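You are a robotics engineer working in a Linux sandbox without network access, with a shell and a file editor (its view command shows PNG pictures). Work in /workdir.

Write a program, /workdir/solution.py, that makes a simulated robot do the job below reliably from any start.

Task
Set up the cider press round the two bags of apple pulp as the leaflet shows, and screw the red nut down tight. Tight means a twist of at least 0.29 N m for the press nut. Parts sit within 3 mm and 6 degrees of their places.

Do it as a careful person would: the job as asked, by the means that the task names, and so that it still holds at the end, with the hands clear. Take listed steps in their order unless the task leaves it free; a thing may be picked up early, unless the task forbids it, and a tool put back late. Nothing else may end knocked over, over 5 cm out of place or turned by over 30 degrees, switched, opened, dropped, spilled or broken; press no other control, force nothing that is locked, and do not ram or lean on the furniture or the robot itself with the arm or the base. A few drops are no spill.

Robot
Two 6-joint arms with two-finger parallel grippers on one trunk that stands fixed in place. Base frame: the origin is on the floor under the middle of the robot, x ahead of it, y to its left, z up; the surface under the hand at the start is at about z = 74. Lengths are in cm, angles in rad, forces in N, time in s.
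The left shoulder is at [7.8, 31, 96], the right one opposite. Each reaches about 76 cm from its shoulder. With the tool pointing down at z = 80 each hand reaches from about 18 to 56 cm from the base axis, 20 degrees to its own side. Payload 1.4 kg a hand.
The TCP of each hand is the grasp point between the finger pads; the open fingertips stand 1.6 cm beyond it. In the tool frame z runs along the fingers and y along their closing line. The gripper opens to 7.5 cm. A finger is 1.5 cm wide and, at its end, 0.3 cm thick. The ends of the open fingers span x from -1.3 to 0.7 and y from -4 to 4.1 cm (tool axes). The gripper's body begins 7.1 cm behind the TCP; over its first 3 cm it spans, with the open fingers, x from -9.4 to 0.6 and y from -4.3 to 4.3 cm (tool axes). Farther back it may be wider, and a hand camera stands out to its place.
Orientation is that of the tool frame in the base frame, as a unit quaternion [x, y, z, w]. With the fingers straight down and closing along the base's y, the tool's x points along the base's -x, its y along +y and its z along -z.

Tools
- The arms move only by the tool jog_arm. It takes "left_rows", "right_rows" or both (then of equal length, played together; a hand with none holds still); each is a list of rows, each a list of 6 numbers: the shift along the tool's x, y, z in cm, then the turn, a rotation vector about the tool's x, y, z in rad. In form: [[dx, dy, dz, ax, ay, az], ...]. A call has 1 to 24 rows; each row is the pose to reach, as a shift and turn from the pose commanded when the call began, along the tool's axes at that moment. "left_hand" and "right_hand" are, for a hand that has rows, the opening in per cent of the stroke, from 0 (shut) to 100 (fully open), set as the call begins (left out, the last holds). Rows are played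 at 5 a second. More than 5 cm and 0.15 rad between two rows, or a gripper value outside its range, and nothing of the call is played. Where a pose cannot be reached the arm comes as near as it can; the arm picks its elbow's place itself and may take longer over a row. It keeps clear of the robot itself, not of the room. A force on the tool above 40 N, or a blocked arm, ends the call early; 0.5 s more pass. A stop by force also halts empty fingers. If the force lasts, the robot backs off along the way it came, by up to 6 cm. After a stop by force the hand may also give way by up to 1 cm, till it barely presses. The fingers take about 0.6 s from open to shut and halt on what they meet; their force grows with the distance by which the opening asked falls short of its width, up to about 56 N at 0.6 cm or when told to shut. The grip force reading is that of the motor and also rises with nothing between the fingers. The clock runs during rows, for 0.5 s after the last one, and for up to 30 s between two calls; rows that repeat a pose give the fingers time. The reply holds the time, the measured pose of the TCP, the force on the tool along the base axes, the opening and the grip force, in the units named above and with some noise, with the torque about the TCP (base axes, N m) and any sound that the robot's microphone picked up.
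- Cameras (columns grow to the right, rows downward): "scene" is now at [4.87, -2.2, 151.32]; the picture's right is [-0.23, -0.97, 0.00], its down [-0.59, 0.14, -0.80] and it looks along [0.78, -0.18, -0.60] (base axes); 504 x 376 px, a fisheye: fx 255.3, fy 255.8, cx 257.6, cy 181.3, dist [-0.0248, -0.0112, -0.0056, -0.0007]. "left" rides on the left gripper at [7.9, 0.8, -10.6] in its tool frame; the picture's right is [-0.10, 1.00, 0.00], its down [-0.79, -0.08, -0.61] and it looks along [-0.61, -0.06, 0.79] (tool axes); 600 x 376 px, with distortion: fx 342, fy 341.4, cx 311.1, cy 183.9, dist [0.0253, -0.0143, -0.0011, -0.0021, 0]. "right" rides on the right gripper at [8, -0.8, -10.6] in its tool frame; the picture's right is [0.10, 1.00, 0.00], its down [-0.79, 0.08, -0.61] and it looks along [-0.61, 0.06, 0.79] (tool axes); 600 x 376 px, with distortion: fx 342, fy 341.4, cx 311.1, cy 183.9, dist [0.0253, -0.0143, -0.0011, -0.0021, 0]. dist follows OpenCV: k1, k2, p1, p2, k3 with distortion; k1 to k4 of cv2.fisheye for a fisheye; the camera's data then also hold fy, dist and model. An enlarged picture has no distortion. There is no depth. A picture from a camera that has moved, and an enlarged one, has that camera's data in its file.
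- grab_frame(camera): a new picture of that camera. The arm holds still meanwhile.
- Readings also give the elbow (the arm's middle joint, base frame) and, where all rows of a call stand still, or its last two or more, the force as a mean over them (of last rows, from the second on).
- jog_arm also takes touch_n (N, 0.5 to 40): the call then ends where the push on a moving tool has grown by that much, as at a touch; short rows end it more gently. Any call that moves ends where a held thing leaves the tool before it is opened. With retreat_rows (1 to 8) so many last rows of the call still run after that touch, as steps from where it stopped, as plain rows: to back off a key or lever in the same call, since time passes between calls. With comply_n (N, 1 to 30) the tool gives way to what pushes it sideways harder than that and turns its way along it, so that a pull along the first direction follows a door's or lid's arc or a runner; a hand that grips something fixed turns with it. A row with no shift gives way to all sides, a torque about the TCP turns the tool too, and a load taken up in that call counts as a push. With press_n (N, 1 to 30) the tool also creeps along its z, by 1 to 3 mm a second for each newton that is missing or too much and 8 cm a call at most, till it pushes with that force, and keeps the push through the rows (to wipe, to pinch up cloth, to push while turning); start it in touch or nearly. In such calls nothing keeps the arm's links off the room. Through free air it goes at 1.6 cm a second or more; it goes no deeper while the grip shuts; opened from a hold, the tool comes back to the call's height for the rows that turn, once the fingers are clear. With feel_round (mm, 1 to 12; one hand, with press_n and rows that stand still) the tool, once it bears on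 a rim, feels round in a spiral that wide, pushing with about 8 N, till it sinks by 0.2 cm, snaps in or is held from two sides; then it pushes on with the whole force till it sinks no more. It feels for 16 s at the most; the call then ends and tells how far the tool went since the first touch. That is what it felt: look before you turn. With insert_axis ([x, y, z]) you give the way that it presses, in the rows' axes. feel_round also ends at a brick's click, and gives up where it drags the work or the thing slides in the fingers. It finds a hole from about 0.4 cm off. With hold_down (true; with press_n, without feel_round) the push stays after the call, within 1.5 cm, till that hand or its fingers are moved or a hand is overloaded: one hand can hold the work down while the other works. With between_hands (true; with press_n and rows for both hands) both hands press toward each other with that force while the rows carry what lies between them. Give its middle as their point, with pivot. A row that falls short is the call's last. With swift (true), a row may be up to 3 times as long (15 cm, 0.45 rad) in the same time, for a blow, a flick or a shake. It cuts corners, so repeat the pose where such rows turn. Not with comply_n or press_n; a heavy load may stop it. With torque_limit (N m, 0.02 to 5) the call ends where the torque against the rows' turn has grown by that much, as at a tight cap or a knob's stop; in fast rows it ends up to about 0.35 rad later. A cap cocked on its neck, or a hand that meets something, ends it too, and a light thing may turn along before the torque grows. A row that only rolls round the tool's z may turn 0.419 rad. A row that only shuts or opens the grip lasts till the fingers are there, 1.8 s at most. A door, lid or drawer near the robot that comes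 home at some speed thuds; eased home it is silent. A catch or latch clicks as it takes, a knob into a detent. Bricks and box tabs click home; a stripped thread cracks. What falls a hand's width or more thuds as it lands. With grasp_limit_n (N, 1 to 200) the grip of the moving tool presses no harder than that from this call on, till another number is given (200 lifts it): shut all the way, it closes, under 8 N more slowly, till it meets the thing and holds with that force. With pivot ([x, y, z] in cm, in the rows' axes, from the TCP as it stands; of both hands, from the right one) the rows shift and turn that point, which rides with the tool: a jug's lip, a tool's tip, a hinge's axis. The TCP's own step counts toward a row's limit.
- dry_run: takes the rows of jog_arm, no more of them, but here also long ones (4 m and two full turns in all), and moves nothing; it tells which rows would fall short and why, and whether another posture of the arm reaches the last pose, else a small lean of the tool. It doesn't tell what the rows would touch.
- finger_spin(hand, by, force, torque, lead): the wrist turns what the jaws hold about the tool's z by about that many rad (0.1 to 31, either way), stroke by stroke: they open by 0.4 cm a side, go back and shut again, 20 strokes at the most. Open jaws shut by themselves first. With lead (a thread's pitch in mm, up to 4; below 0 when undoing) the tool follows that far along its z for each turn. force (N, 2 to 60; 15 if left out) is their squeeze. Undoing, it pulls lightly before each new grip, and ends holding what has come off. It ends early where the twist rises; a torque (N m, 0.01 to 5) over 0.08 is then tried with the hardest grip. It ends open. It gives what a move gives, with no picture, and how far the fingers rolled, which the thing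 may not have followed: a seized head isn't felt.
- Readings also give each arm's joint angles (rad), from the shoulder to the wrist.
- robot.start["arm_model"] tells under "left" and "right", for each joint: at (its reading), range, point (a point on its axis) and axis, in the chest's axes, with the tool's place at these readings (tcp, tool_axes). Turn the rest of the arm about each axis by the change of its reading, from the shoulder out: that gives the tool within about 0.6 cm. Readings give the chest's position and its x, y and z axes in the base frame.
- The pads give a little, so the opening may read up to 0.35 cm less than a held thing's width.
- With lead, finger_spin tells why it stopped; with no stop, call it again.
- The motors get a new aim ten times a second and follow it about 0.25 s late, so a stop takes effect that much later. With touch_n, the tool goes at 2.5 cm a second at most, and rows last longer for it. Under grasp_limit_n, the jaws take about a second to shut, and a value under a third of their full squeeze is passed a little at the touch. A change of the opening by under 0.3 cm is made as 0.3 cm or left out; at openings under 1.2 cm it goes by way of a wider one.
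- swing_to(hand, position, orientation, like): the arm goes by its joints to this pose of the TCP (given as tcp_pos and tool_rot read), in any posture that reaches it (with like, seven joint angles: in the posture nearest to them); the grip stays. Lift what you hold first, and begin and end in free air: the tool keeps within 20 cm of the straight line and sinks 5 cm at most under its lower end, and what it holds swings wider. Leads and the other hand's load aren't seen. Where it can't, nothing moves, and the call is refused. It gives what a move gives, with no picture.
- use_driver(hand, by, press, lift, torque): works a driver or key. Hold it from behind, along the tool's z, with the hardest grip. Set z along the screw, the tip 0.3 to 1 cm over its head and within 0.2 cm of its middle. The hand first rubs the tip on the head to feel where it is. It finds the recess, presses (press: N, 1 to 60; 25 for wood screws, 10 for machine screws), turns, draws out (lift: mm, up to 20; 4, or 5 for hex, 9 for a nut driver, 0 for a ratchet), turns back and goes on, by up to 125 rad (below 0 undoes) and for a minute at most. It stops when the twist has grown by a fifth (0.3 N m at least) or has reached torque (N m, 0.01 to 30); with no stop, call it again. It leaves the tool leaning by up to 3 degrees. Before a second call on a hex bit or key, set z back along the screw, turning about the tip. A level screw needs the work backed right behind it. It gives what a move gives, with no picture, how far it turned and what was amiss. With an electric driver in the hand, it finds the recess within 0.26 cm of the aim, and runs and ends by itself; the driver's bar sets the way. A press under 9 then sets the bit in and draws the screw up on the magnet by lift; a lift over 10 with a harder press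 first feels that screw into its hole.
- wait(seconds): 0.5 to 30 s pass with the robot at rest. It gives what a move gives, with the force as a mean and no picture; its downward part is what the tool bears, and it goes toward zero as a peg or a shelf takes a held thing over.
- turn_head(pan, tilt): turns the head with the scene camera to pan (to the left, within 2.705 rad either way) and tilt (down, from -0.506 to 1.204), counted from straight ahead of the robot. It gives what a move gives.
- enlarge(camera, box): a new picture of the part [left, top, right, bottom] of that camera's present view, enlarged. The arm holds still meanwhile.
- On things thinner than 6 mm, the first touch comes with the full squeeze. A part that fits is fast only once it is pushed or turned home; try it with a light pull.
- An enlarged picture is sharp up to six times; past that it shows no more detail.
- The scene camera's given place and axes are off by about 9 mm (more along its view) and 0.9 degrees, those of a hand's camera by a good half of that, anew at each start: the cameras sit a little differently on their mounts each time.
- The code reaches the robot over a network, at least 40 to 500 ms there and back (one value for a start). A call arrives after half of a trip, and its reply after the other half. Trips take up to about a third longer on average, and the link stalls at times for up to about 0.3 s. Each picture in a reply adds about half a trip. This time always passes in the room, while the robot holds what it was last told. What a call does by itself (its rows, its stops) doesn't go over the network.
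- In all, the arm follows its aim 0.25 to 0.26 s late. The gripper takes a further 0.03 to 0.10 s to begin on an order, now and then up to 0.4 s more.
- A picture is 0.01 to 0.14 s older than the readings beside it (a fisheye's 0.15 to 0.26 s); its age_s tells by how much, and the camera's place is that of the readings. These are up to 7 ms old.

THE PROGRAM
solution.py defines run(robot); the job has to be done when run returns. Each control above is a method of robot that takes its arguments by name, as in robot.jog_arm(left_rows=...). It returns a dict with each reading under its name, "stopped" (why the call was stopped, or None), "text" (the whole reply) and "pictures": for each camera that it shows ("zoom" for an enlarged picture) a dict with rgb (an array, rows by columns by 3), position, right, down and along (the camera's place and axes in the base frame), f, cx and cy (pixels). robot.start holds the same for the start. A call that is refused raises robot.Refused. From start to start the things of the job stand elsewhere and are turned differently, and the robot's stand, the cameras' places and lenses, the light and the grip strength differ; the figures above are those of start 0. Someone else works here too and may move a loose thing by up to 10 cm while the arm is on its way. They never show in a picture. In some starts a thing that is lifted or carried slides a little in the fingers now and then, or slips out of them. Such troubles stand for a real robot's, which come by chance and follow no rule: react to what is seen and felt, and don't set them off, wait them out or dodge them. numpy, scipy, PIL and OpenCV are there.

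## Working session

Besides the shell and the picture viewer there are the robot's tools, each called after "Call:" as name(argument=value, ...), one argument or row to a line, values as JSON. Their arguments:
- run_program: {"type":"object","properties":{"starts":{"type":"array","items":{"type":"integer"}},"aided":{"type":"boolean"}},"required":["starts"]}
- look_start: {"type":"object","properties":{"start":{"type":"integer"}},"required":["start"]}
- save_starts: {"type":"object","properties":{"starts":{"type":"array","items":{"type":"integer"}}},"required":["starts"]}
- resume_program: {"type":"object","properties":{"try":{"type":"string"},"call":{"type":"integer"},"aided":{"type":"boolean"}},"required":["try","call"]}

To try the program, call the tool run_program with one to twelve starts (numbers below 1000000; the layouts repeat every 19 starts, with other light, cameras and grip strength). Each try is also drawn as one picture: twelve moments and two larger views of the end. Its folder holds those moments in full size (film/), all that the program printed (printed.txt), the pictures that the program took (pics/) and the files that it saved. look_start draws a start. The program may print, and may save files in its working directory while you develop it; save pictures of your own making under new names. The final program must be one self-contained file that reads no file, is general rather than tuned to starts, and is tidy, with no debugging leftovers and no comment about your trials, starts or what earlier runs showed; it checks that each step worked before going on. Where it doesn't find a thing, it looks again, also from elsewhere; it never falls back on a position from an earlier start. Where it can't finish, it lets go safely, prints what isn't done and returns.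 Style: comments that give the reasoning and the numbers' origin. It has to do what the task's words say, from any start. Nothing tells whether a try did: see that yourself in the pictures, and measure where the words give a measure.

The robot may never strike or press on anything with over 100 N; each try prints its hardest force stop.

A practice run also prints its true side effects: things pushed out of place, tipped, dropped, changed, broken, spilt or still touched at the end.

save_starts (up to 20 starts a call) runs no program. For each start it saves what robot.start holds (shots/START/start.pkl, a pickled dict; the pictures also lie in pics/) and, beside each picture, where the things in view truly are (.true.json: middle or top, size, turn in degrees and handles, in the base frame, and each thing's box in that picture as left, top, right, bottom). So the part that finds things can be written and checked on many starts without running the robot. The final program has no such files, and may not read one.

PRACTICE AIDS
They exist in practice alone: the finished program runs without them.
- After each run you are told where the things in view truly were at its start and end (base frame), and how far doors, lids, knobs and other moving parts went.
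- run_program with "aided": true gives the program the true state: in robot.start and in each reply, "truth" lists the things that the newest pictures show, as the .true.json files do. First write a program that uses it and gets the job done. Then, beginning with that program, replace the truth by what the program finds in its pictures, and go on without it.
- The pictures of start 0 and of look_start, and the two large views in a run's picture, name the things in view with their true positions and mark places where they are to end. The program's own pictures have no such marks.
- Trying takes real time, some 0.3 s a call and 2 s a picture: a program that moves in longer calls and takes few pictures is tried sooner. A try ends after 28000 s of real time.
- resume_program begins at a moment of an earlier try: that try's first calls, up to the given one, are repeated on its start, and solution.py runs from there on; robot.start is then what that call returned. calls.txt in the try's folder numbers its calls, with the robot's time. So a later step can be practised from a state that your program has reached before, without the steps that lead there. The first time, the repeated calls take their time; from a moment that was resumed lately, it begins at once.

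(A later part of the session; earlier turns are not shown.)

```bash
cd /workdir && cat src/c_parts.py; cat exp/dbg.py; cat exp/ed.py; cat exp/st.py
```

```text
# --------------------------------------------------------------------------
# The parts of the press. Their sizes are fitted to enlarged pictures of them;
# each part's origin is the middle of its box, with z up as it sits in the press.
# --------------------------------------------------------------------------

TABLE = 74.0            # the table's top
TRAY = TABLE + 0.4      # the floor of the trays
PAN_FLOOR = 3.3         # heights in the pan's frame: origin on the table under the spindle,
SLOT_TOP = 4.82         # y towards the tab
SPINDLE_TOP = 19.7
THREAD_START = 18.95     # where the nut's underside comes to rest before it is turned
SLOT_RING = 7.12        # the middle of the slots, from the spindle


def pan_shape():
    s = Shape(0.4)
    s.cylinder(11.2, 0, PAN_FLOOR - 0.02, rims=()).cylinder(11.23, PAN_FLOOR, 5.09, bore=10.89, rims=())
    s.arc(11.23, 5.09, 1)
    s.arc(10.89, 5.09, 1, -1)
    s.shade = 1
    for k in range(10):
        frame = flat(yaw=rad(36 * k))
        for y in (SLOT_RING - 0.8, SLOT_RING + 0.8):
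            s.box((-1.7, y - 0.13, PAN_FLOOR), (1.7, y + 0.13, SLOT_TOP), frame=frame, edges=None)
            for side in (-1, 1):    # blur makes a bright wall look a little thicker than it is
                s.line((-1.7, y + side * 0.17, SLOT_TOP), (1.7, y + side * 0.17, SLOT_TOP),
                       EZ, side * EY, frame=frame)
        s.box((-0.35, 6.83, PAN_FLOOR), (0.35, 8.16, SLOT_TOP), frame=flat(yaw=rad(36 * k + 18)), edges="top")
    s.shade = 0
    s.cylinder(0.7, PAN_FLOOR, SPINDLE_TOP - 0.4, rims=(-1,))
    s.cylinder(0.56, SPINDLE_TOP - 0.4, SPINDLE_TOP, rims=(1,))
    s.box((-2.22, 11.1, 4.5), (2.22, 13.05, 4.9), edges="top")
    s.cylinder(0.65, 11.2, 13.0, frame=pose(rot(np.pi / 2 * EX), (0, 0, 3.94)), rims=(1,))
    return s.finish(21)


def bag_shape():
    """A round cushion, cut flat 1 cm from its axis and domed above and below."""
    rings = []
    for z, r, chord in ((0, 4.2, 2.2), (0.45, 5.62, 1.12), (1.45, 5.82, 1.0),
                        (5.0, 5.85, 0.98), (6.2, 5.7, 1.13), (6.5, 4.2, 2.2)):
        a = np.linspace(np.arcsin(chord / r), np.pi - np.arcsin(chord / r), 13)
        rings.append(np.c_[0.985 * r * np.cos(a), r * np.sin(a) - 3.4, np.full(13, z - 3.25)])
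    return Shape(0.4).loft(rings).hull(rings).finish(7.5)


def hoop_shape():
    s = Shape(0.4)
    s.cylinder(8.45, 0.6, 0.9, bore=6.89, rims=(1,)).cylinder(8.45, -0.9, 0.9, bore=8.1, rims=())
    s.arc(8.45, -0.9, -1)
    return s.finish(8.6)


def board_shape():
    s = Shape().half_disc(6.26, 0.9, -0.75, 0.75, frame=shift(y=-3.55))
    return s.box((-0.81, -1.7, 0.75), (0.81, 1.72, 2.55), 0.08).finish(7)


def nut_shape():
    s = Shape(0.2).cylinder(1.66, -1.38, 1.38, bore=0.755)
    for side in (-1, 1):
        s.cylinder(0.545, 1.6, 4.95, radius=0.2, frame=pose(rot(side * np.pi / 2 * EY), 0.52 * EZ), rims=(1,))
    return s.finish(5.2)


def box_shape(size, radius=0.0, bore=None):
    half = np.array(size) / 2
    return Shape().box(-half, half, radius, bore).finish(np.linalg.norm(half))


def surface_points(shape, spacing=0.45):
    """Points on a shape's edges, about evenly spread: they stand for it in clearance tests."""
    E = shape.edges
    points = E[:, :3] + unit(E[:, 6:9] + E[:, 9:12]) * E[:, 12:13]
    return points[np.unique(np.rint(points / spacing), axis=0, return_index=True)[1]]


PAD = np.array([-0.3, 0.0, 0.9])    # the middle of the finger pads, in the tool's frame
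PAD_SPOTS = np.array([(x, 0, z) for x in np.arange(0.3, -1.4, -0.4) for z in np.arange(1.3, -0.4, -0.4) if x > z - 1.9])


def pinches(width, axis, sites, frames=(np.eye(4),), angles=np.arange(0, 360, 12)):
    """Grips that close along an axis of the part: the tool's pose on it, the width, and a cost.

    sites: where the pads' middle may lie, each with its cost. angles: from where round that axis the fingers may come.
    """
    grips = []
    for frame, (*site, cost), y, angle in itertools.product(frames, sites, (axis, -axis), rad(angles)):
        z = rot(angle * axis) @ -(EZ if abs(axis[2]) < 0.5 else EX)
        grips.append((frame @ pose(np.c_[np.cross(y, z), y, z], site) @ shift(*-PAD), width, cost))
    return grips


def ring(step):
    return [turned(about_z=angle) for angle in np.arange(0, 360, step)]


class Kind:
    """What is known of one sort of part.

    colour: which of a view's colour masks its pixels pass.
    rests: the ways it can lie, the usual one first, each with the angle after which it looks the same again.
    alike: the turns that leave it as it is.
    uneven: by how much (cm) its true outline may stray from the shape's.
    hollow: whether one looks through it at its middle.
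    sunk: the level up to which a holder may hide it while it stands.
    """

    def __init__(self, name, count, shape, colour, rests, alike=(np.eye(4),), grips=(),
                 uneven=0.0, hollow=False, sunk=None):
        self.name, self.count, self.shape, self.colour = name, count, shape, colour
        self.rests = [(shift(z=height) @ turned(*turn), period) for turn, height, period in rests]
        self.alike, self.uneven, self.hollow, self.sunk = np.array(alike), uneven, hollow, sunk
        self.points = surface_points(shape)
        if grips:
            self.grips, self.widths, self.costs = map(np.array, zip(*grips))

    def all_round(self, rests, least_step=7.2):
        """The rests in all turns about the upright, so close that no point is more than about 0.3 cm off."""
        poses = []
        for rest, period in rests:
            width = np.linalg.norm(apply(rest, self.points)[:, :2], axis=1).max()
            poses += [flat(yaw=yaw) @ rest for yaw in np.arange(0, rad(period), max(0.6 / width, rad(least_step)))]
        return poses

    def leanings(self):
        """The ways it can lean on something, some 14 degrees apart; the golden angle spreads them evenly."""
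        heights, turns = np.linspace(0.98, -0.1, 300), 2.39996 * np.arange(300)
        ups, rests = [rest[2, :3] for rest, _ in self.rests], []
        for up in np.c_[np.sqrt(1 - heights[:, None] ** 2) * np.c_[np.cos(turns), np.sin(turns)], heights]:
            if (self.alike[:, :3, :3] @ up @ np.transpose(ups)).max() < np.cos(rad(12)):
                ups.append(up)
                R = rot(unit(np.cross(up, EZ)) * np.arccos(up[2]))
                rests.append((pose(R, -(self.points @ up).min() * EZ), 360))
        return rests


UPRIGHT, ON_FRONT, ON_SIDE, UPSIDE_DOWN = (0, 0, 0), (90, 0, 0), (0, 90, 0), (180, 0, 0)
BOX_TURNS = [np.eye(4), turned(180, 0, 0), turned(0, 180, 0), turned(0, 0, 180)]
BOTH_ENDS = [np.eye(4), turned(0, 0, 180)]
NEARLY_LEVEL = np.r_[64:81:4, -80:-63:4]

PAN = Kind("pan", 1, pan_shape(), "red", [], hollow=True,
           grips=[grip for grip in pinches(0.34, EY, [(0, 11.06, 4.75, 0)], ring(9)) if grip[0][2, 2] < -0.7])
BAG = Kind("bag", 2, bag_shape(), "cloth", [(UPRIGHT, 3.25, 360), (ON_FRONT, 2.4, 180)],
           [np.eye(4), turned(0, 180, 0)], uneven=0.1,
           grips=[grip for x, width in ((0, 4.85), (1.2, 4.8), (2.2, 4.6), (3.0, 4.3), (3.6, 3.95))
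                  for grip in pinches(width, EY, [(side * x, width / 2 - 2.4, z, 0.5 * x + 0.4 * z)
                                                  for side in {1, -1 if x else 1} for z in (0.9, 1.6)],
                                      [np.eye(4), turned(0, 180, 0)])])
STAVE = Kind("stave", 10, box_shape((3.45, 1.2, 9.0), 0.15), "oak",
             [(UPRIGHT, 4.5, 180), (ON_FRONT, 0.6, 180), (ON_SIDE, 1.725, 180)], BOX_TURNS,
             pinches(1.2, EY, [(0, 0, 3.2, 0), (-0.8, 0, 3.6, 0.5), (0.8, 0, 3.6, 0.5)], BOX_TURNS[:2])
             + pinches(3.45, EX, [(0, 0, 3.4, 1.0), (0, 0, 3.9, 1.5), (0, 0.35, 2.8, 2), (0, -0.35, 2.8, 2),
                                  (0, 0.55, 4.0, 2.5), (0, -0.55, 4.0, 2.5)], BOX_TURNS[:2])
             # At the end of its reach, a hand lies nearly level and gets only the stave's tip.
             + pinches(3.45, EX, [(0, y, 4.2, 3) for y in (-0.6, 0, 0.6)], BOX_TURNS[:2], NEARLY_LEVEL)
             + pinches(1.2, EY, [(x, 0, 4.2, 3) for x in (-1.3, 1.3)], BOX_TURNS[:2], NEARLY_LEVEL),
             sunk=TRAY + 1.4)
HOOP = Kind("hoop", 1, hoop_shape(), "grey", [(UPRIGHT, 0.9, 1)], ring(20),
            pinches(1.56, EY, [(0, 7.67, 0.9, 0)], ring(20)), hollow=True)
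BOARD = Kind("half board", 2, board_shape(), "pale", [(UPRIGHT, 0.75, 360)],
             grips=pinches(1.62, EX, [(0, 0, 1.85, 0), (0, -0.9, 1.85, 0.4), (0, 0.9, 1.85, 0.6),
                                      (0, 0, 2.2, 1.0), (0, -0.8, 2.2, 1.2)])
             + pinches(3.42, EY, [(0, 0, 1.85, 0.8)]))
BLOCK = Kind("block", 2, box_shape((2.4, 8.57, 3.0), 0.08), "oak",
             [(UPRIGHT, 1.5, 180), (ON_SIDE, 1.2, 180)], BOX_TURNS,
             pinches(2.4, EX, [(0, y, z, 0.2 * y + z - 0.4) for y in (0, 2, 3.3) for z in (0.4, 1.1, 1.45)], BOX_TURNS)
             + pinches(3.0, EZ, [(0, y, 0, 1.0) for y in (-3, 0, 3)]))
CROSS = Kind("drilled block", 1, box_shape((10.4, 4.04, 2.15), bore=0.785), "pale",
             [(UPRIGHT, 1.075, 180), (ON_FRONT, 2.02, 180)], BOX_TURNS,
             pinches(4.04, EY, [(x, 0, 0.15, 0.3 * x) for x in (0, 2.2, 4.0)], BOX_TURNS)
             + pinches(2.15, EZ, [(x, 0, 0, 1.0) for x in (-3, 3)]), hollow=True)
WASHER = Kind("washer", 1, Shape(0.2).cylinder(1.98, -0.465, 0.465, bore=0.78).finish(2.1), "grey",
              [(UPRIGHT, 0.465, 1)], ring(20), pinches(3.96, EY, [(0, 0, 0.45, 0), (0, 0, 0.6, 0.5)], ring(20)[:9]),
              hollow=True)
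NUT = Kind("nut", 1, nut_shape(), "red", [(UPRIGHT, 1.38, 180)], BOTH_ENDS,
           [(turned(about_z=skew) @ T, width, abs(skew) / 30) for skew in (0, -15, 15, -28, 28)
            for T, width, _ in pinches(3.32, EY, [(0, 0, 0.2, 0)])], hollow=True)
KINDS = (HOOP, BAG, BOARD, CROSS, BLOCK, STAVE, NUT, WASHER)


class Place:
    """Where a part is to go, in the frame of `base`.

    way_in: offsets in the place's own axes, by which the part comes to stand just over its seat.
    led: whether a slot or the spindle leads it from there on.
    drop: how far over its seat it is let go. Pressed down, the soft arm would slide it aside.
    graze: by how much the fingers may come closer to the press than is usual.
    turns: the turns of the part that will do.
    """

    def __init__(self, kind, T, way_in, base=None, led=False, drop=0.0, graze=0.0, turns=None):
        self.kind, self.T, self.way_in, self.base = kind, T, way_in, base
        self.led, self.drop, self.graze = led, drop, graze
        self.turns = kind.alike if turns is None else np.array(turns)
        self.thing = None
        self.leeway = 0.3 if led or kind is HOOP else 0.15     # what is led can't be off by more than its play

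    @property
    def world(self):
        return self.T if self.base is None else self.base.world @ self.T

    def error(self, thing):
        """How far (cm) and by what angle a thing is off this place; its height is known to 1 mm only."""
        offset = inv(self.world) @ thing.world
        angle = tilt_of(offset) if len(self.turns) > 4 else gap(self.turns, offset)[1].min()
        return np.linalg.norm(np.r_[offset[:2, 3], max(abs(offset[2, 3]) - 0.1, 0)]), angle

    def filled(self, leeway=0.0):
        if self.thing is None or self.thing.parent is not self.base:
            return False
        distance, angle = self.error(self.thing)
        return self.kind is NUT or (distance < max(self.leeway, leeway) and angle < rad(4.5))   # the nut has yet to go down


def leaflet_steps(pan):
    """The leaflet's steps 2 to 10, each a list of places; step 1 is the pan itself.

    Each part stands on the one before it, so the heights add up from the pan's floor.
    """
    bags, boards, blocks, cross, washer = PAN_FLOOR + np.cumsum([0.03, 6.51, 1.53, 3.06, 2.22])

    def places(kind, angles, x, y, z, *way_in, **options):
        return [Place(kind, turned(about_z=angle) @ shift(x, y, z), way_in, pan, **options) for angle in angles]

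    def on_spindle(kind, foot, **options):
        rise = SPINDLE_TOP - foot
        return places(kind, [0], 0, 0, foot + kind.rests[0][0][2, 3], (0, 0, rise + 1.5), (0, 0, rise + 0.4),
                      led=True, **options)

    def staves(first):
        rise = SLOT_TOP - PAN_FLOOR
        return places(STAVE, first + 36 * np.arange(5), 0, SLOT_RING, PAN_FLOOR + 4.5,
                      (0, 2.0, rise + 1.8), (0, 0, rise + 0.45), led=True)

    return [places(BAG, (0, 180), 0, 3.4, bags + 3.25, (0, 1.5, 3.8), (0, 0, 2.2), drop=0.22),
            staves(0), staves(180),
            # The inner finger would land on a stave and tip it, so the hoop is let go as its skirt gets round them.
            places(HOOP, [0], 0, 0, PAN_FLOOR + 8.45, (0, 0, 10.8), (0, 0, 2.1), drop=1.1),
            # Behind the spindle, a board can only be reached with the spindle between the fingers.
            places(BOARD, (0, 180), 0, 3.54, boards + 0.75, (0, 1.5, 4.6), (0, 0, 3.3), drop=0.25, graze=0.3),
            places(BLOCK, (0, 180), 2.8, 0, blocks + 1.5, (0.7, 0, 3.4), (0, 0, 2.0), drop=0.22),
            on_spindle(CROSS, cross, drop=0.25), on_spindle(WASHER, washer, drop=0.25),
            on_spindle(NUT, THREAD_START, turns=ring(20))]
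import pickle, time, io, base64, zlib, traceback
np.set_printoptions(precision=2,suppress=True,linewidth=190)
_count=[0]; _calls=[0]; _log=open('log.txt','w'); _print=print
def print(*a,**k):
    _print(*a,**k,file=_log,flush=True)
    if a and isinstance(a[0],str) and a[0][:1].isupper(): _print(*a,**k)
_said=set(); _true={}; _job=[None]; _tl=open('truth.txt','w')
def _truth(things):
    import json; _tl.write(json.dumps([_calls[0],things])+'\n'); _tl.flush()
    pan=[t for t in things if t['name']=='press pan']
    if not pan or not _job[0]: return
    P=inv(flat(*pan[0]['centre'][:2],74,rad(pan[0]['yaw'])))
    for i,step in enumerate(_job[0].steps):
        for j,p in enumerate(step):
            for t in things:
                if p.thing and p.kind.name.split()[-1] in t['name'] or (p.thing and p.kind is CROSS and 'pan' not in t['name'] and t['size'][0]>10):
                    d=(inv(p.T)@P@np.r_[t['centre'],1])[:3]-[0,0,0.9*(p.kind is BOARD)]
                    if np.linalg.norm(d[:2])<1.5 and abs(d[2])<1.2: _true[i,j,p.kind.name]=(d,t['tilt'],(t['yaw']-pan[0]['yaw']-np.degrees(yaw_of(p.T))+90)%180-90)
class _Robot:
    def __init__(s,r): s.r=r; s.start=r.start; s.Refused=r.Refused
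    def __getattr__(s,n):
        f=getattr(s.r,n)
        def g(**k):
            _calls[0]+=1; r=f(**k)
            odd=[l for l in r['text'].splitlines() if not l.startswith(('left_','right_','chest','clock','head')) and 'joints allow' not in l]
            key=''.join(c for c in ' '.join(odd) if c.isalpha())
            if r.get('stopped') or 'out of reach' in r['text'] or key not in _said: print('  !! call',_calls[0],n,str(odd)[:300]); _said.add(key)
            if r.get('truth'): _truth(r['truth'])
            return r
        return g
def _draw(view,outlines,s=1.5):
    im=cv2.resize(view.rgb,None,fx=s,fy=s,interpolation=cv2.INTER_CUBIC)
    for o in outlines:
        if not len(o.index): continue
        for uv,n,f in zip(o.uv,o.normals,o.found()):
            p=(uv+0.5)*s-0.5; t=np.array([n[1],-n[0]])*1.2
            cv2.line(im,tuple(np.int32((p-t)*16)),tuple(np.int32((p+t)*16)),(0,255,0) if f else (0,0,255),1,cv2.LINE_AA,4)
    return im
def _note(self,arm,views,focus,share,rest,means,cov):
    _count[0]+=1; bodies=[self.pan]+self.things+arm.parts
    cv2.imwrite('L%03d.jpg'%_count[0],np.hstack([_draw(view,[Outline(view,b,bodies+arm.bulk()*(view.camera is self.eye)) for b in bodies],564/view.size[1]) for view in views])[...,::-1],[1,85])
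    k=[1,1,1,57.3,57.3,57.3]
    print('  L%d c%d t%.0f'%(_count[0],_calls[0],arm.reply['clock']),arm.name[0],'%.2f %.2f'%(share,rest),'hand',to_row(inv(means[arm.hand])@arm.hand.T)*k,*((focus.kind.name,to_row(inv(means[focus])@focus.T)*k,np.sqrt(np.diag(cov[focus]))[:3]) if focus else ()))
Bench.note=_note
_survey=Bench.survey
def _s(self):
    t=time.process_time()
    try: _survey(self)
    finally:
        _count[0]+=1; b=[self.pan]+self.things
        if self.view: cv2.imwrite('L%03d.jpg'%_count[0],_draw(self.view,[Outline(self.view,x,b) for x in b],1)[...,::-1],[1,85])
        print('  L%d c%d survey %d things %.0fs'%(_count[0],_calls[0],len(self.things),time.process_time()-t),'pan',self.pan.T[:2,3],'%.1f'%np.degrees(yaw_of(self.pan.T)),'weak',[(x.kind.name,x.world[:3,3].round(),round(x.quality,2)) for x in self.things if x.quality<SURE])
Bench.survey=_s
def _wrap(name,show):
    f=globals()[name]
    def g(*a,**k):
        r=f(*a,**k); show(r,*a); return r
    globals()[name]=g
_wrap('lower',lambda r,arm,target,end,entry,w=():print('   lower -> %.2f (end %.2f entry %.2f)'%(r,end,entry),arm.miss(target,foot_of(arm))*[1,1,1,57,57,57],arm.force))
_wrap('grasp',lambda r,bench,thing,g:print('   gripped %.2f of %.2f'%(g.arm.width,g.widths[0]),'lean %.0f'%(180-np.degrees(tilt_of(g.arm.hand.T))),to_row(r@g.T[0])*[1,1,1,57,57,57]))
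_wrap('put',lambda r,bench,arm,place:print('   rests',min((to_row(inv(place.world)@place.thing.world@t)*[1,1,1,57,57,57] for t in place.turns),key=lambda v:np.abs(v[3:]).sum())))
def _names():
    d={id(v):k for k,v in globals().items() if isinstance(v,(type,Kind,Shape,Node))}
    d.update({id(v.shape):k+'.shape' for k,v in globals().items() if isinstance(v,Kind)})
    d.update({id(v):'FINGER_SHAPES[%d]'%k for k,v in FINGER_SHAPES.items()}); return d
def _dump(job):
    names=_names()
    class P(pickle.Pickler):
        def persistent_id(s,o): return 'robot' if isinstance(o,_Robot) else 'None' if isinstance(o,View) else names.get(id(o))
    f=io.BytesIO(); R=[a.reply for a in job.bench.arms]
    for a in job.bench.arms: a.reply={k:v for k,v in a.reply.items() if k!='pictures'}
    P(f).dump(job); open('state%04d.bin'%_calls[0],'wb').write(zlib.compress(f.getvalue()))
def _load(data,robot):
    class U(pickle.Unpickler):
        def persistent_load(s,n): return robot if n=='robot' else eval(n,globals())
    job=U(io.BytesIO(zlib.decompress(data))).load(); job.bench.changed=True; return job
_recover=Job.recover
def _r(self):
    if not any(a.held for a in self.bench.arms) or 1: _dump(self); print('== recover',_calls[0])
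    return _recover(self)
Job.recover=_r
_persist=Job.persist
def _p(self,action,*a):
    _job[0]=self
    if not(a and (type(a[0]) is list or a[0].thing)):
        _dump(self); print('== state',_calls[0],action.__name__,a and a[0].kind.name,'real %.0f cpu %.0f'%(time.time()-_t0,time.process_time()))
    return _persist(self,action,*a)
Job.persist=_p; _t0=time.time(); _run=run; _STATE=None; _Job=Job
def run(robot):
    global Job
    robot=_Robot(robot)
    if _STATE:
        job=_load(base64.b64decode(_STATE),robot); _calls[0]=_CALL; _Job.__new__=lambda c,*a:job if a else object.__new__(c); _Job.__init__=lambda s,r:None
    try: _run(robot)
    except Exception: print('Crash',traceback.format_exc())
    if _true:
        try:
            robot.grab_frame(camera='scene'); b=_job[0].bench; b.survey()
        except Exception as e: print('Late',e)
        for k,v in _true.items(): print('true',k,*v)
        print('Off:',' '.join('%s%.2f'%(k[2][:2],np.linalg.norm(v[0][:2]))+('/%d,%d'%(v[1],v[2]) if (v[1]>3 or abs(v[2])>3 and k[2] not in 'hoop washer nut') else '') for k,v in _true.items() if k[2]!='stave' or np.linalg.norm(v[0])>0.2))
    print('End calls',_calls[0],'real %.0f cpu %.0f'%(time.time()-_t0,time.process_time()))
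def sub(f,a,b,n=1):
    f='src/'+[x for x in __import__('os').listdir('src') if x.startswith(f)][0] if len(f)==1 else f
    s=open(f).read(); assert s.count(a)>=1,(f,a); open(f,'w').write(s.replace(a,b) if n==0 else s.replace(a,b,n))
def cut(f,a,b,new):
    f='src/'+[x for x in __import__('os').listdir('src') if x.startswith(f)][0] if len(f)==1 else f
    s=open(f).read(); i=s.index(a); j=s.index(b,i+1) if b else len(s); open(f,'w').write(s[:i]+new+s[j:])
# offline: load a state of a run, with the last panorama before it
import glob,types,sys,os
for f in sorted(glob.glob('src/*.py'))+['dev.py']: exec(open(f).read())
import io,zlib
class _Robot: pass
_Job=Job
_s=open('exp/dbg.py').read(); exec(_s[_s.index('def _load'):_s.index('_recover=')])
def state(path):
    job=_load(open(path,'rb').read(),None); b=job.bench; folder=os.path.dirname(path); call=int(path[-8:-4])
    L=[l.split() for l in open(folder+'/calls.txt') if l[0].isdigit()]; k=sum(l[3]=='enlarge' for l in L if int(l[0])<=call+14)//8-1
    if k>=0: b.view=View(run_pano(folder,k),b.eye); b.panorama=lambda:b.view
    return job,b
def why(b,p):
    t=b.loose(p.kind); B=b.obstacles(); G=[all_grips(a,p.kind) for a in b.arms]
    return 'NO[put %s pick %s]'%(np.round([g.plus(put_costs(g,p,B).min(0)).cost for g in G],1),[(x.T[:2,3].round(),np.round([g.plus(pick_costs(g,x,B)).cost for g in G],1),len(b.ground().spots(x,*x.kind.rests[0]))) for x in t])
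```

```bash
cd /workdir && ls runs/034_start108 | head -30; ls runs/034_start108 | wc -l; grep -v "^     " runs/034_start108/log.txt | cut -c1-220 | tail -90
```

```text
L001.jpg
L002.jpg
L003.jpg
L004.jpg
L005.jpg
L006.jpg
L007.jpg
L008.jpg
L009.jpg
L010.jpg
L011.jpg
L012.jpg
L013.jpg
L014.jpg
L015.jpg
L016.jpg
L017.jpg
L018.jpg
L019.jpg
L020.jpg
L021.jpg
L022.jpg
L023.jpg
L024.jpg
L025.jpg
L026.jpg
L027.jpg
L028.jpg
L029.jpg
L030.jpg
55
== state 0 prepare () real 0 cpu 1
  !! call 1 jog_arm []
  !! call 6 enlarge ['4.36 times; it has an f, cx and cy of its own']
  L1 c13 survey 18 things 255s pan [ 52.33 -15.25] -93.6 weak []
  !! call 17 grab_frame ['taken']
  L2 c17 t52 l 0.00 0.86 hand [-0.05  0.24 -0.12 -1.49 -1.02 -1.38]
  L3 c20 t58 l 0.00 0.88 hand [ 0.36 -0.07  0.31 -0.34 -0.    0.39]
  L4 c23 t65 l 0.00 0.88 hand [-0.36 -0.02 -0.04  0.03 -0.07 -0.05]
  L5 c29 t80 r 0.00 0.89 hand [-0.16 -0.22  0.23 -0.89  1.21  0.85]
  L6 c32 t85 r 0.00 0.86 hand [-0.31  0.15 -0.04 -0.24  0.39  0.01]
  L7 c35 t92 r 0.00 0.88 hand [-0.12  0.11  0.06  0.14  0.   -0.05]
  L8 c40 t105 l 0.00 0.90 hand [-0.24  0.07 -0.14 -0.07 -0.36 -0.1 ]
== state 40 fill bag real 1105 cpu 527
plan bag left 6.4 2.3 False [59.46 25.21 77.65] -> [ 36.05 -21.28  77.25] False
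  L9 c45 t143 l 0.85 0.92 hand [ 0.16 -0.29 -0.14  0.37  0.22  0.02] bag [-0.08  0.1   0.01  0.05  0.02  0.23] [0.19 0.13 0.1 ]
  L10 c48 t148 l 0.70 0.99 hand [ 0.09 -0.03  0.    0.16 -0.02 -0.08] bag [ 0.03 -0.02  0.07  0.02 -0.03 -0.3 ] [0.16 0.11 0.07]
   gripped 4.79 of 4.85 lean 36 [ 0.13  0.    0.07  0.   -0.4   0.  ]
  !! call 56 jog_arm ['stopped in row 16 (left hand): the held thing left the tool; the commanded pose is now the measured one']
Trouble: the left arm was stopped: stopped in row 16 (left hand): the held thing left the tool; the commanded pose is now the measured one
== recover 56
  L11 c67 survey 19 things 227s pan [ 52.33 -15.25] -93.6 weak []
  L12 c70 t217 l 0.00 0.88 hand [-0.01  0.06 -0.04 -0.06 -0.03 -0.06]
plan bag left 7.2 2.1 False [30.25  5.96 79.88] -> [36.05 -5.28 77.25] False
  L13 c73 t252 l 0.71 0.88 hand [-0.09  0.27  0.1  -0.02  0.03 -0.06] bag [ 0.7   2.51 -3.84 -8.05  0.3  -6.42] [0.17 0.19 0.27]
  L14 c75 t257 l 0.22 0.71 hand [-0.1   0.18 -0.04 -0.04  0.21 -0.08] bag [-0.02  0.14  0.04  0.45  0.95  0.38] [0.13 0.15 0.21]
Trouble: the bag isn't where it was seen
== recover 75
  L15 c87 survey 19 things 213s pan [ 52.33 -15.25] -93.6 weak []
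  L16 c90 t309 l 0.00 0.88 hand [-0.01  0.   -0.02  0.02 -0.04 -0.04]
  L17 c94 t349 r 0.00 0.90 hand [ 0.02  0.03  0.04 -0.15 -0.02  0.11]
  L18 c98 t389 l 0.00 0.88 hand [ 0.05 -0.02 -0.02 -0.    0.07 -0.05]
plan bag left 8.0 4.2 False [44.41 24.96 77.65] -> [38.05 -2.28 77.25] False
  L19 c101 t411 l 0.97 0.89 hand [ 0.13 -0.12 -0.    0.13  0.04  0.09] bag [ 0.08  0.04  0.02  0.04 -0.01 -0.18] [0.14 0.08 0.11]
  L20 c103 t414 l 0.98 0.85 hand [-0.02 -0.03 -0.01 -0.02  0.01  0.05] bag [-0.01 -0.    0.02 -0.08 -0.11  0.03] [0.11 0.06 0.08]
   gripped 4.56 of 4.60 lean 24 [ 0.04  0.   -0.08  0.    0.18  0.  ]
  L21 c116 t440 l 0.83 0.79 hand [ 0.27  0.04  0.03 -0.29  0.16 -0.26] bag [ 0.12  0.   -0.11 -0.1   0.59 -0.74] [0.04 0.02 0.03]
  L22 c120 t445 l 0.85 0.74 hand [-0.01 -0.08 -0.   -0.03 -0.05  0.05] bag [ 0.01 -0.01 -0.02  0.06  0.13 -0.05] [0.04 0.02 0.03]
   lower -> 0.02 (end -0.70 entry -inf) [-0.01  0.   -0.01  0.62  0.53  0.06] [0.5 0.  2.1]
  L23 c142 t476 l 0.99 0.83 hand [-0.02 -0.04  0.    0.06 -0.06  0.12] bag [-0.17 -0.16 -0.03  0.1   0.05 -0.55] [0.03 0.03 0.06]
   rests [-0.17 -0.16 -0.03  0.1   0.05 -0.54]
  placed bag 0.24 cm 0.6 deg
plan bag right 2.8 2.8 False [37.85 -2.16 77.22] -> [ 55.72 -15.44  80.58] True
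  L24 c149 t500 r 1.00 0.89 hand [-0.2   0.26  0.06 -0.1  -0.39  0.  ] bag [-0.03 -0.01  0.01  0.01  0.03  0.06] [0.08 0.07 0.06]
  L25 c153 t506 r 1.00 0.84 hand [ 0.1  -0.02  0.11  0.03 -0.04 -0.16] bag [ 0.01  0.02  0.01  0.01 -0.   -0.  ] [0.06 0.06 0.06]
   gripped 4.40 of 4.30 lean 12 [-0.04  0.    0.06  0.    0.31  0.  ]
  L26 c167 t540 r 0.98 0.84 hand [-0.15  0.    0.08 -0.04 -0.3  -0.04] bag [-0.24 -0.17 -0.03 -0.77  0.34  2.76] [0.04 0.04 0.05]
  L27 c170 t544 r 0.96 0.77 hand [-0.01 -0.02  0.04  0.08 -0.06 -0.02] bag [-0.02 -0.02  0.   -0.39 -0.02  0.37] [0.03 0.03 0.04]
   lower -> 0.41 (end 0.47 entry -inf) [ 0.16  0.03 -0.41 -0.01  0.77  0.61] [-2.3 -0.4 -1.7]
  L28 c186 t563 r 0.92 0.76 hand [ 0.13 -0.04  0.02 -0.09  0.01 -0.13] bag [-0.01 -0.    0.01 -0.09 -0.07  0.13] [0.03 0.03 0.04]
  L29 c200 t582 r 0.97 0.84 hand [ 0.16  0.02 -0.   -0.03 -0.02 -0.04] bag [ 0.03 -0.02 -0.03 -0.16 -0.03  0.17] [0.03 0.03 0.04]
   rests [ 0.03 -0.02 -0.03 -0.16 -0.03  0.16]
  placed bag 0.04 cm 0.2 deg
== state 200 fill bag real 2900 cpu 1724
  L30 c215 t623 r 0.87 0.65 hand [ 0.02 -0.03  0.02 -0.03  0.11  0.06] pan [-0.01 -0.05  0.   -0.   -0.   -0.01] [0.13 0.11 0.  ]
  L31 c217 t626 r 0.91 0.36 hand [ 0.03  0.01  0.   -0.    0.05  0.02] pan [-0.03  0.    0.   -0.02  0.08  0.08] [0.1  0.09 0.02]
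   gripped 0.37 of 0.34 lean 0 [-0.02  0.   -0.01 -0.   -0.42  0.  ]
  L32 c239 survey 20 things 3s pan [ 45.33 -14.84] -94.0 weak []
plan bag right 22.5 2.5 True [49.67  2.03 80.27] -> None False
  L33 c245 t708 r 0.40 0.81 hand [ 0.04 -0.12 -0.01  0.01  0.25  0.04] bag [ 0.83  1.16  0.62 -2.77  0.13 -0.59] [0.1  0.15 0.2 ]
Trouble: the bag isn't where it was seen
== recover 245
  L34 c257 survey 20 things 238s pan [ 45.33 -14.84] -94.0 weak []
Trouble: no hand can bring a bag to its place
== recover 257
  L35 c265 survey 20 things 3s pan [ 45.33 -14.84] -94.1 weak []
Trouble: no hand can bring a bag to its place
== recover 265
  L36 c273 survey 20 things 3s pan [ 45.33 -14.84] -94.1 weak []
Trouble: no hand can bring a bag to its place
== recover 273
  L37 c281 survey 20 things 3s pan [ 45.33 -14.84] -94.1 weak []
Trouble: no hand can bring a bag to its place
Giving up: no hand can bring a bag to its place
Not done: 1 x bag not in place; 10 x stave not in place; 1 x hoop not in place; 2 x half board not in place; 2 x block not in place; 1 x drilled block not in place; 1 x washer not in place; 1 x nut not in place; the nut 
  L38 c290 survey 20 things 3s pan [ 45.33 -14.84] -94.1 weak []
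true (0, 0, 'bag') [-0.01  0.11  0.02] 0 2.0
Off: ba0.11
End calls 290 real 3609 cpu 2139
```

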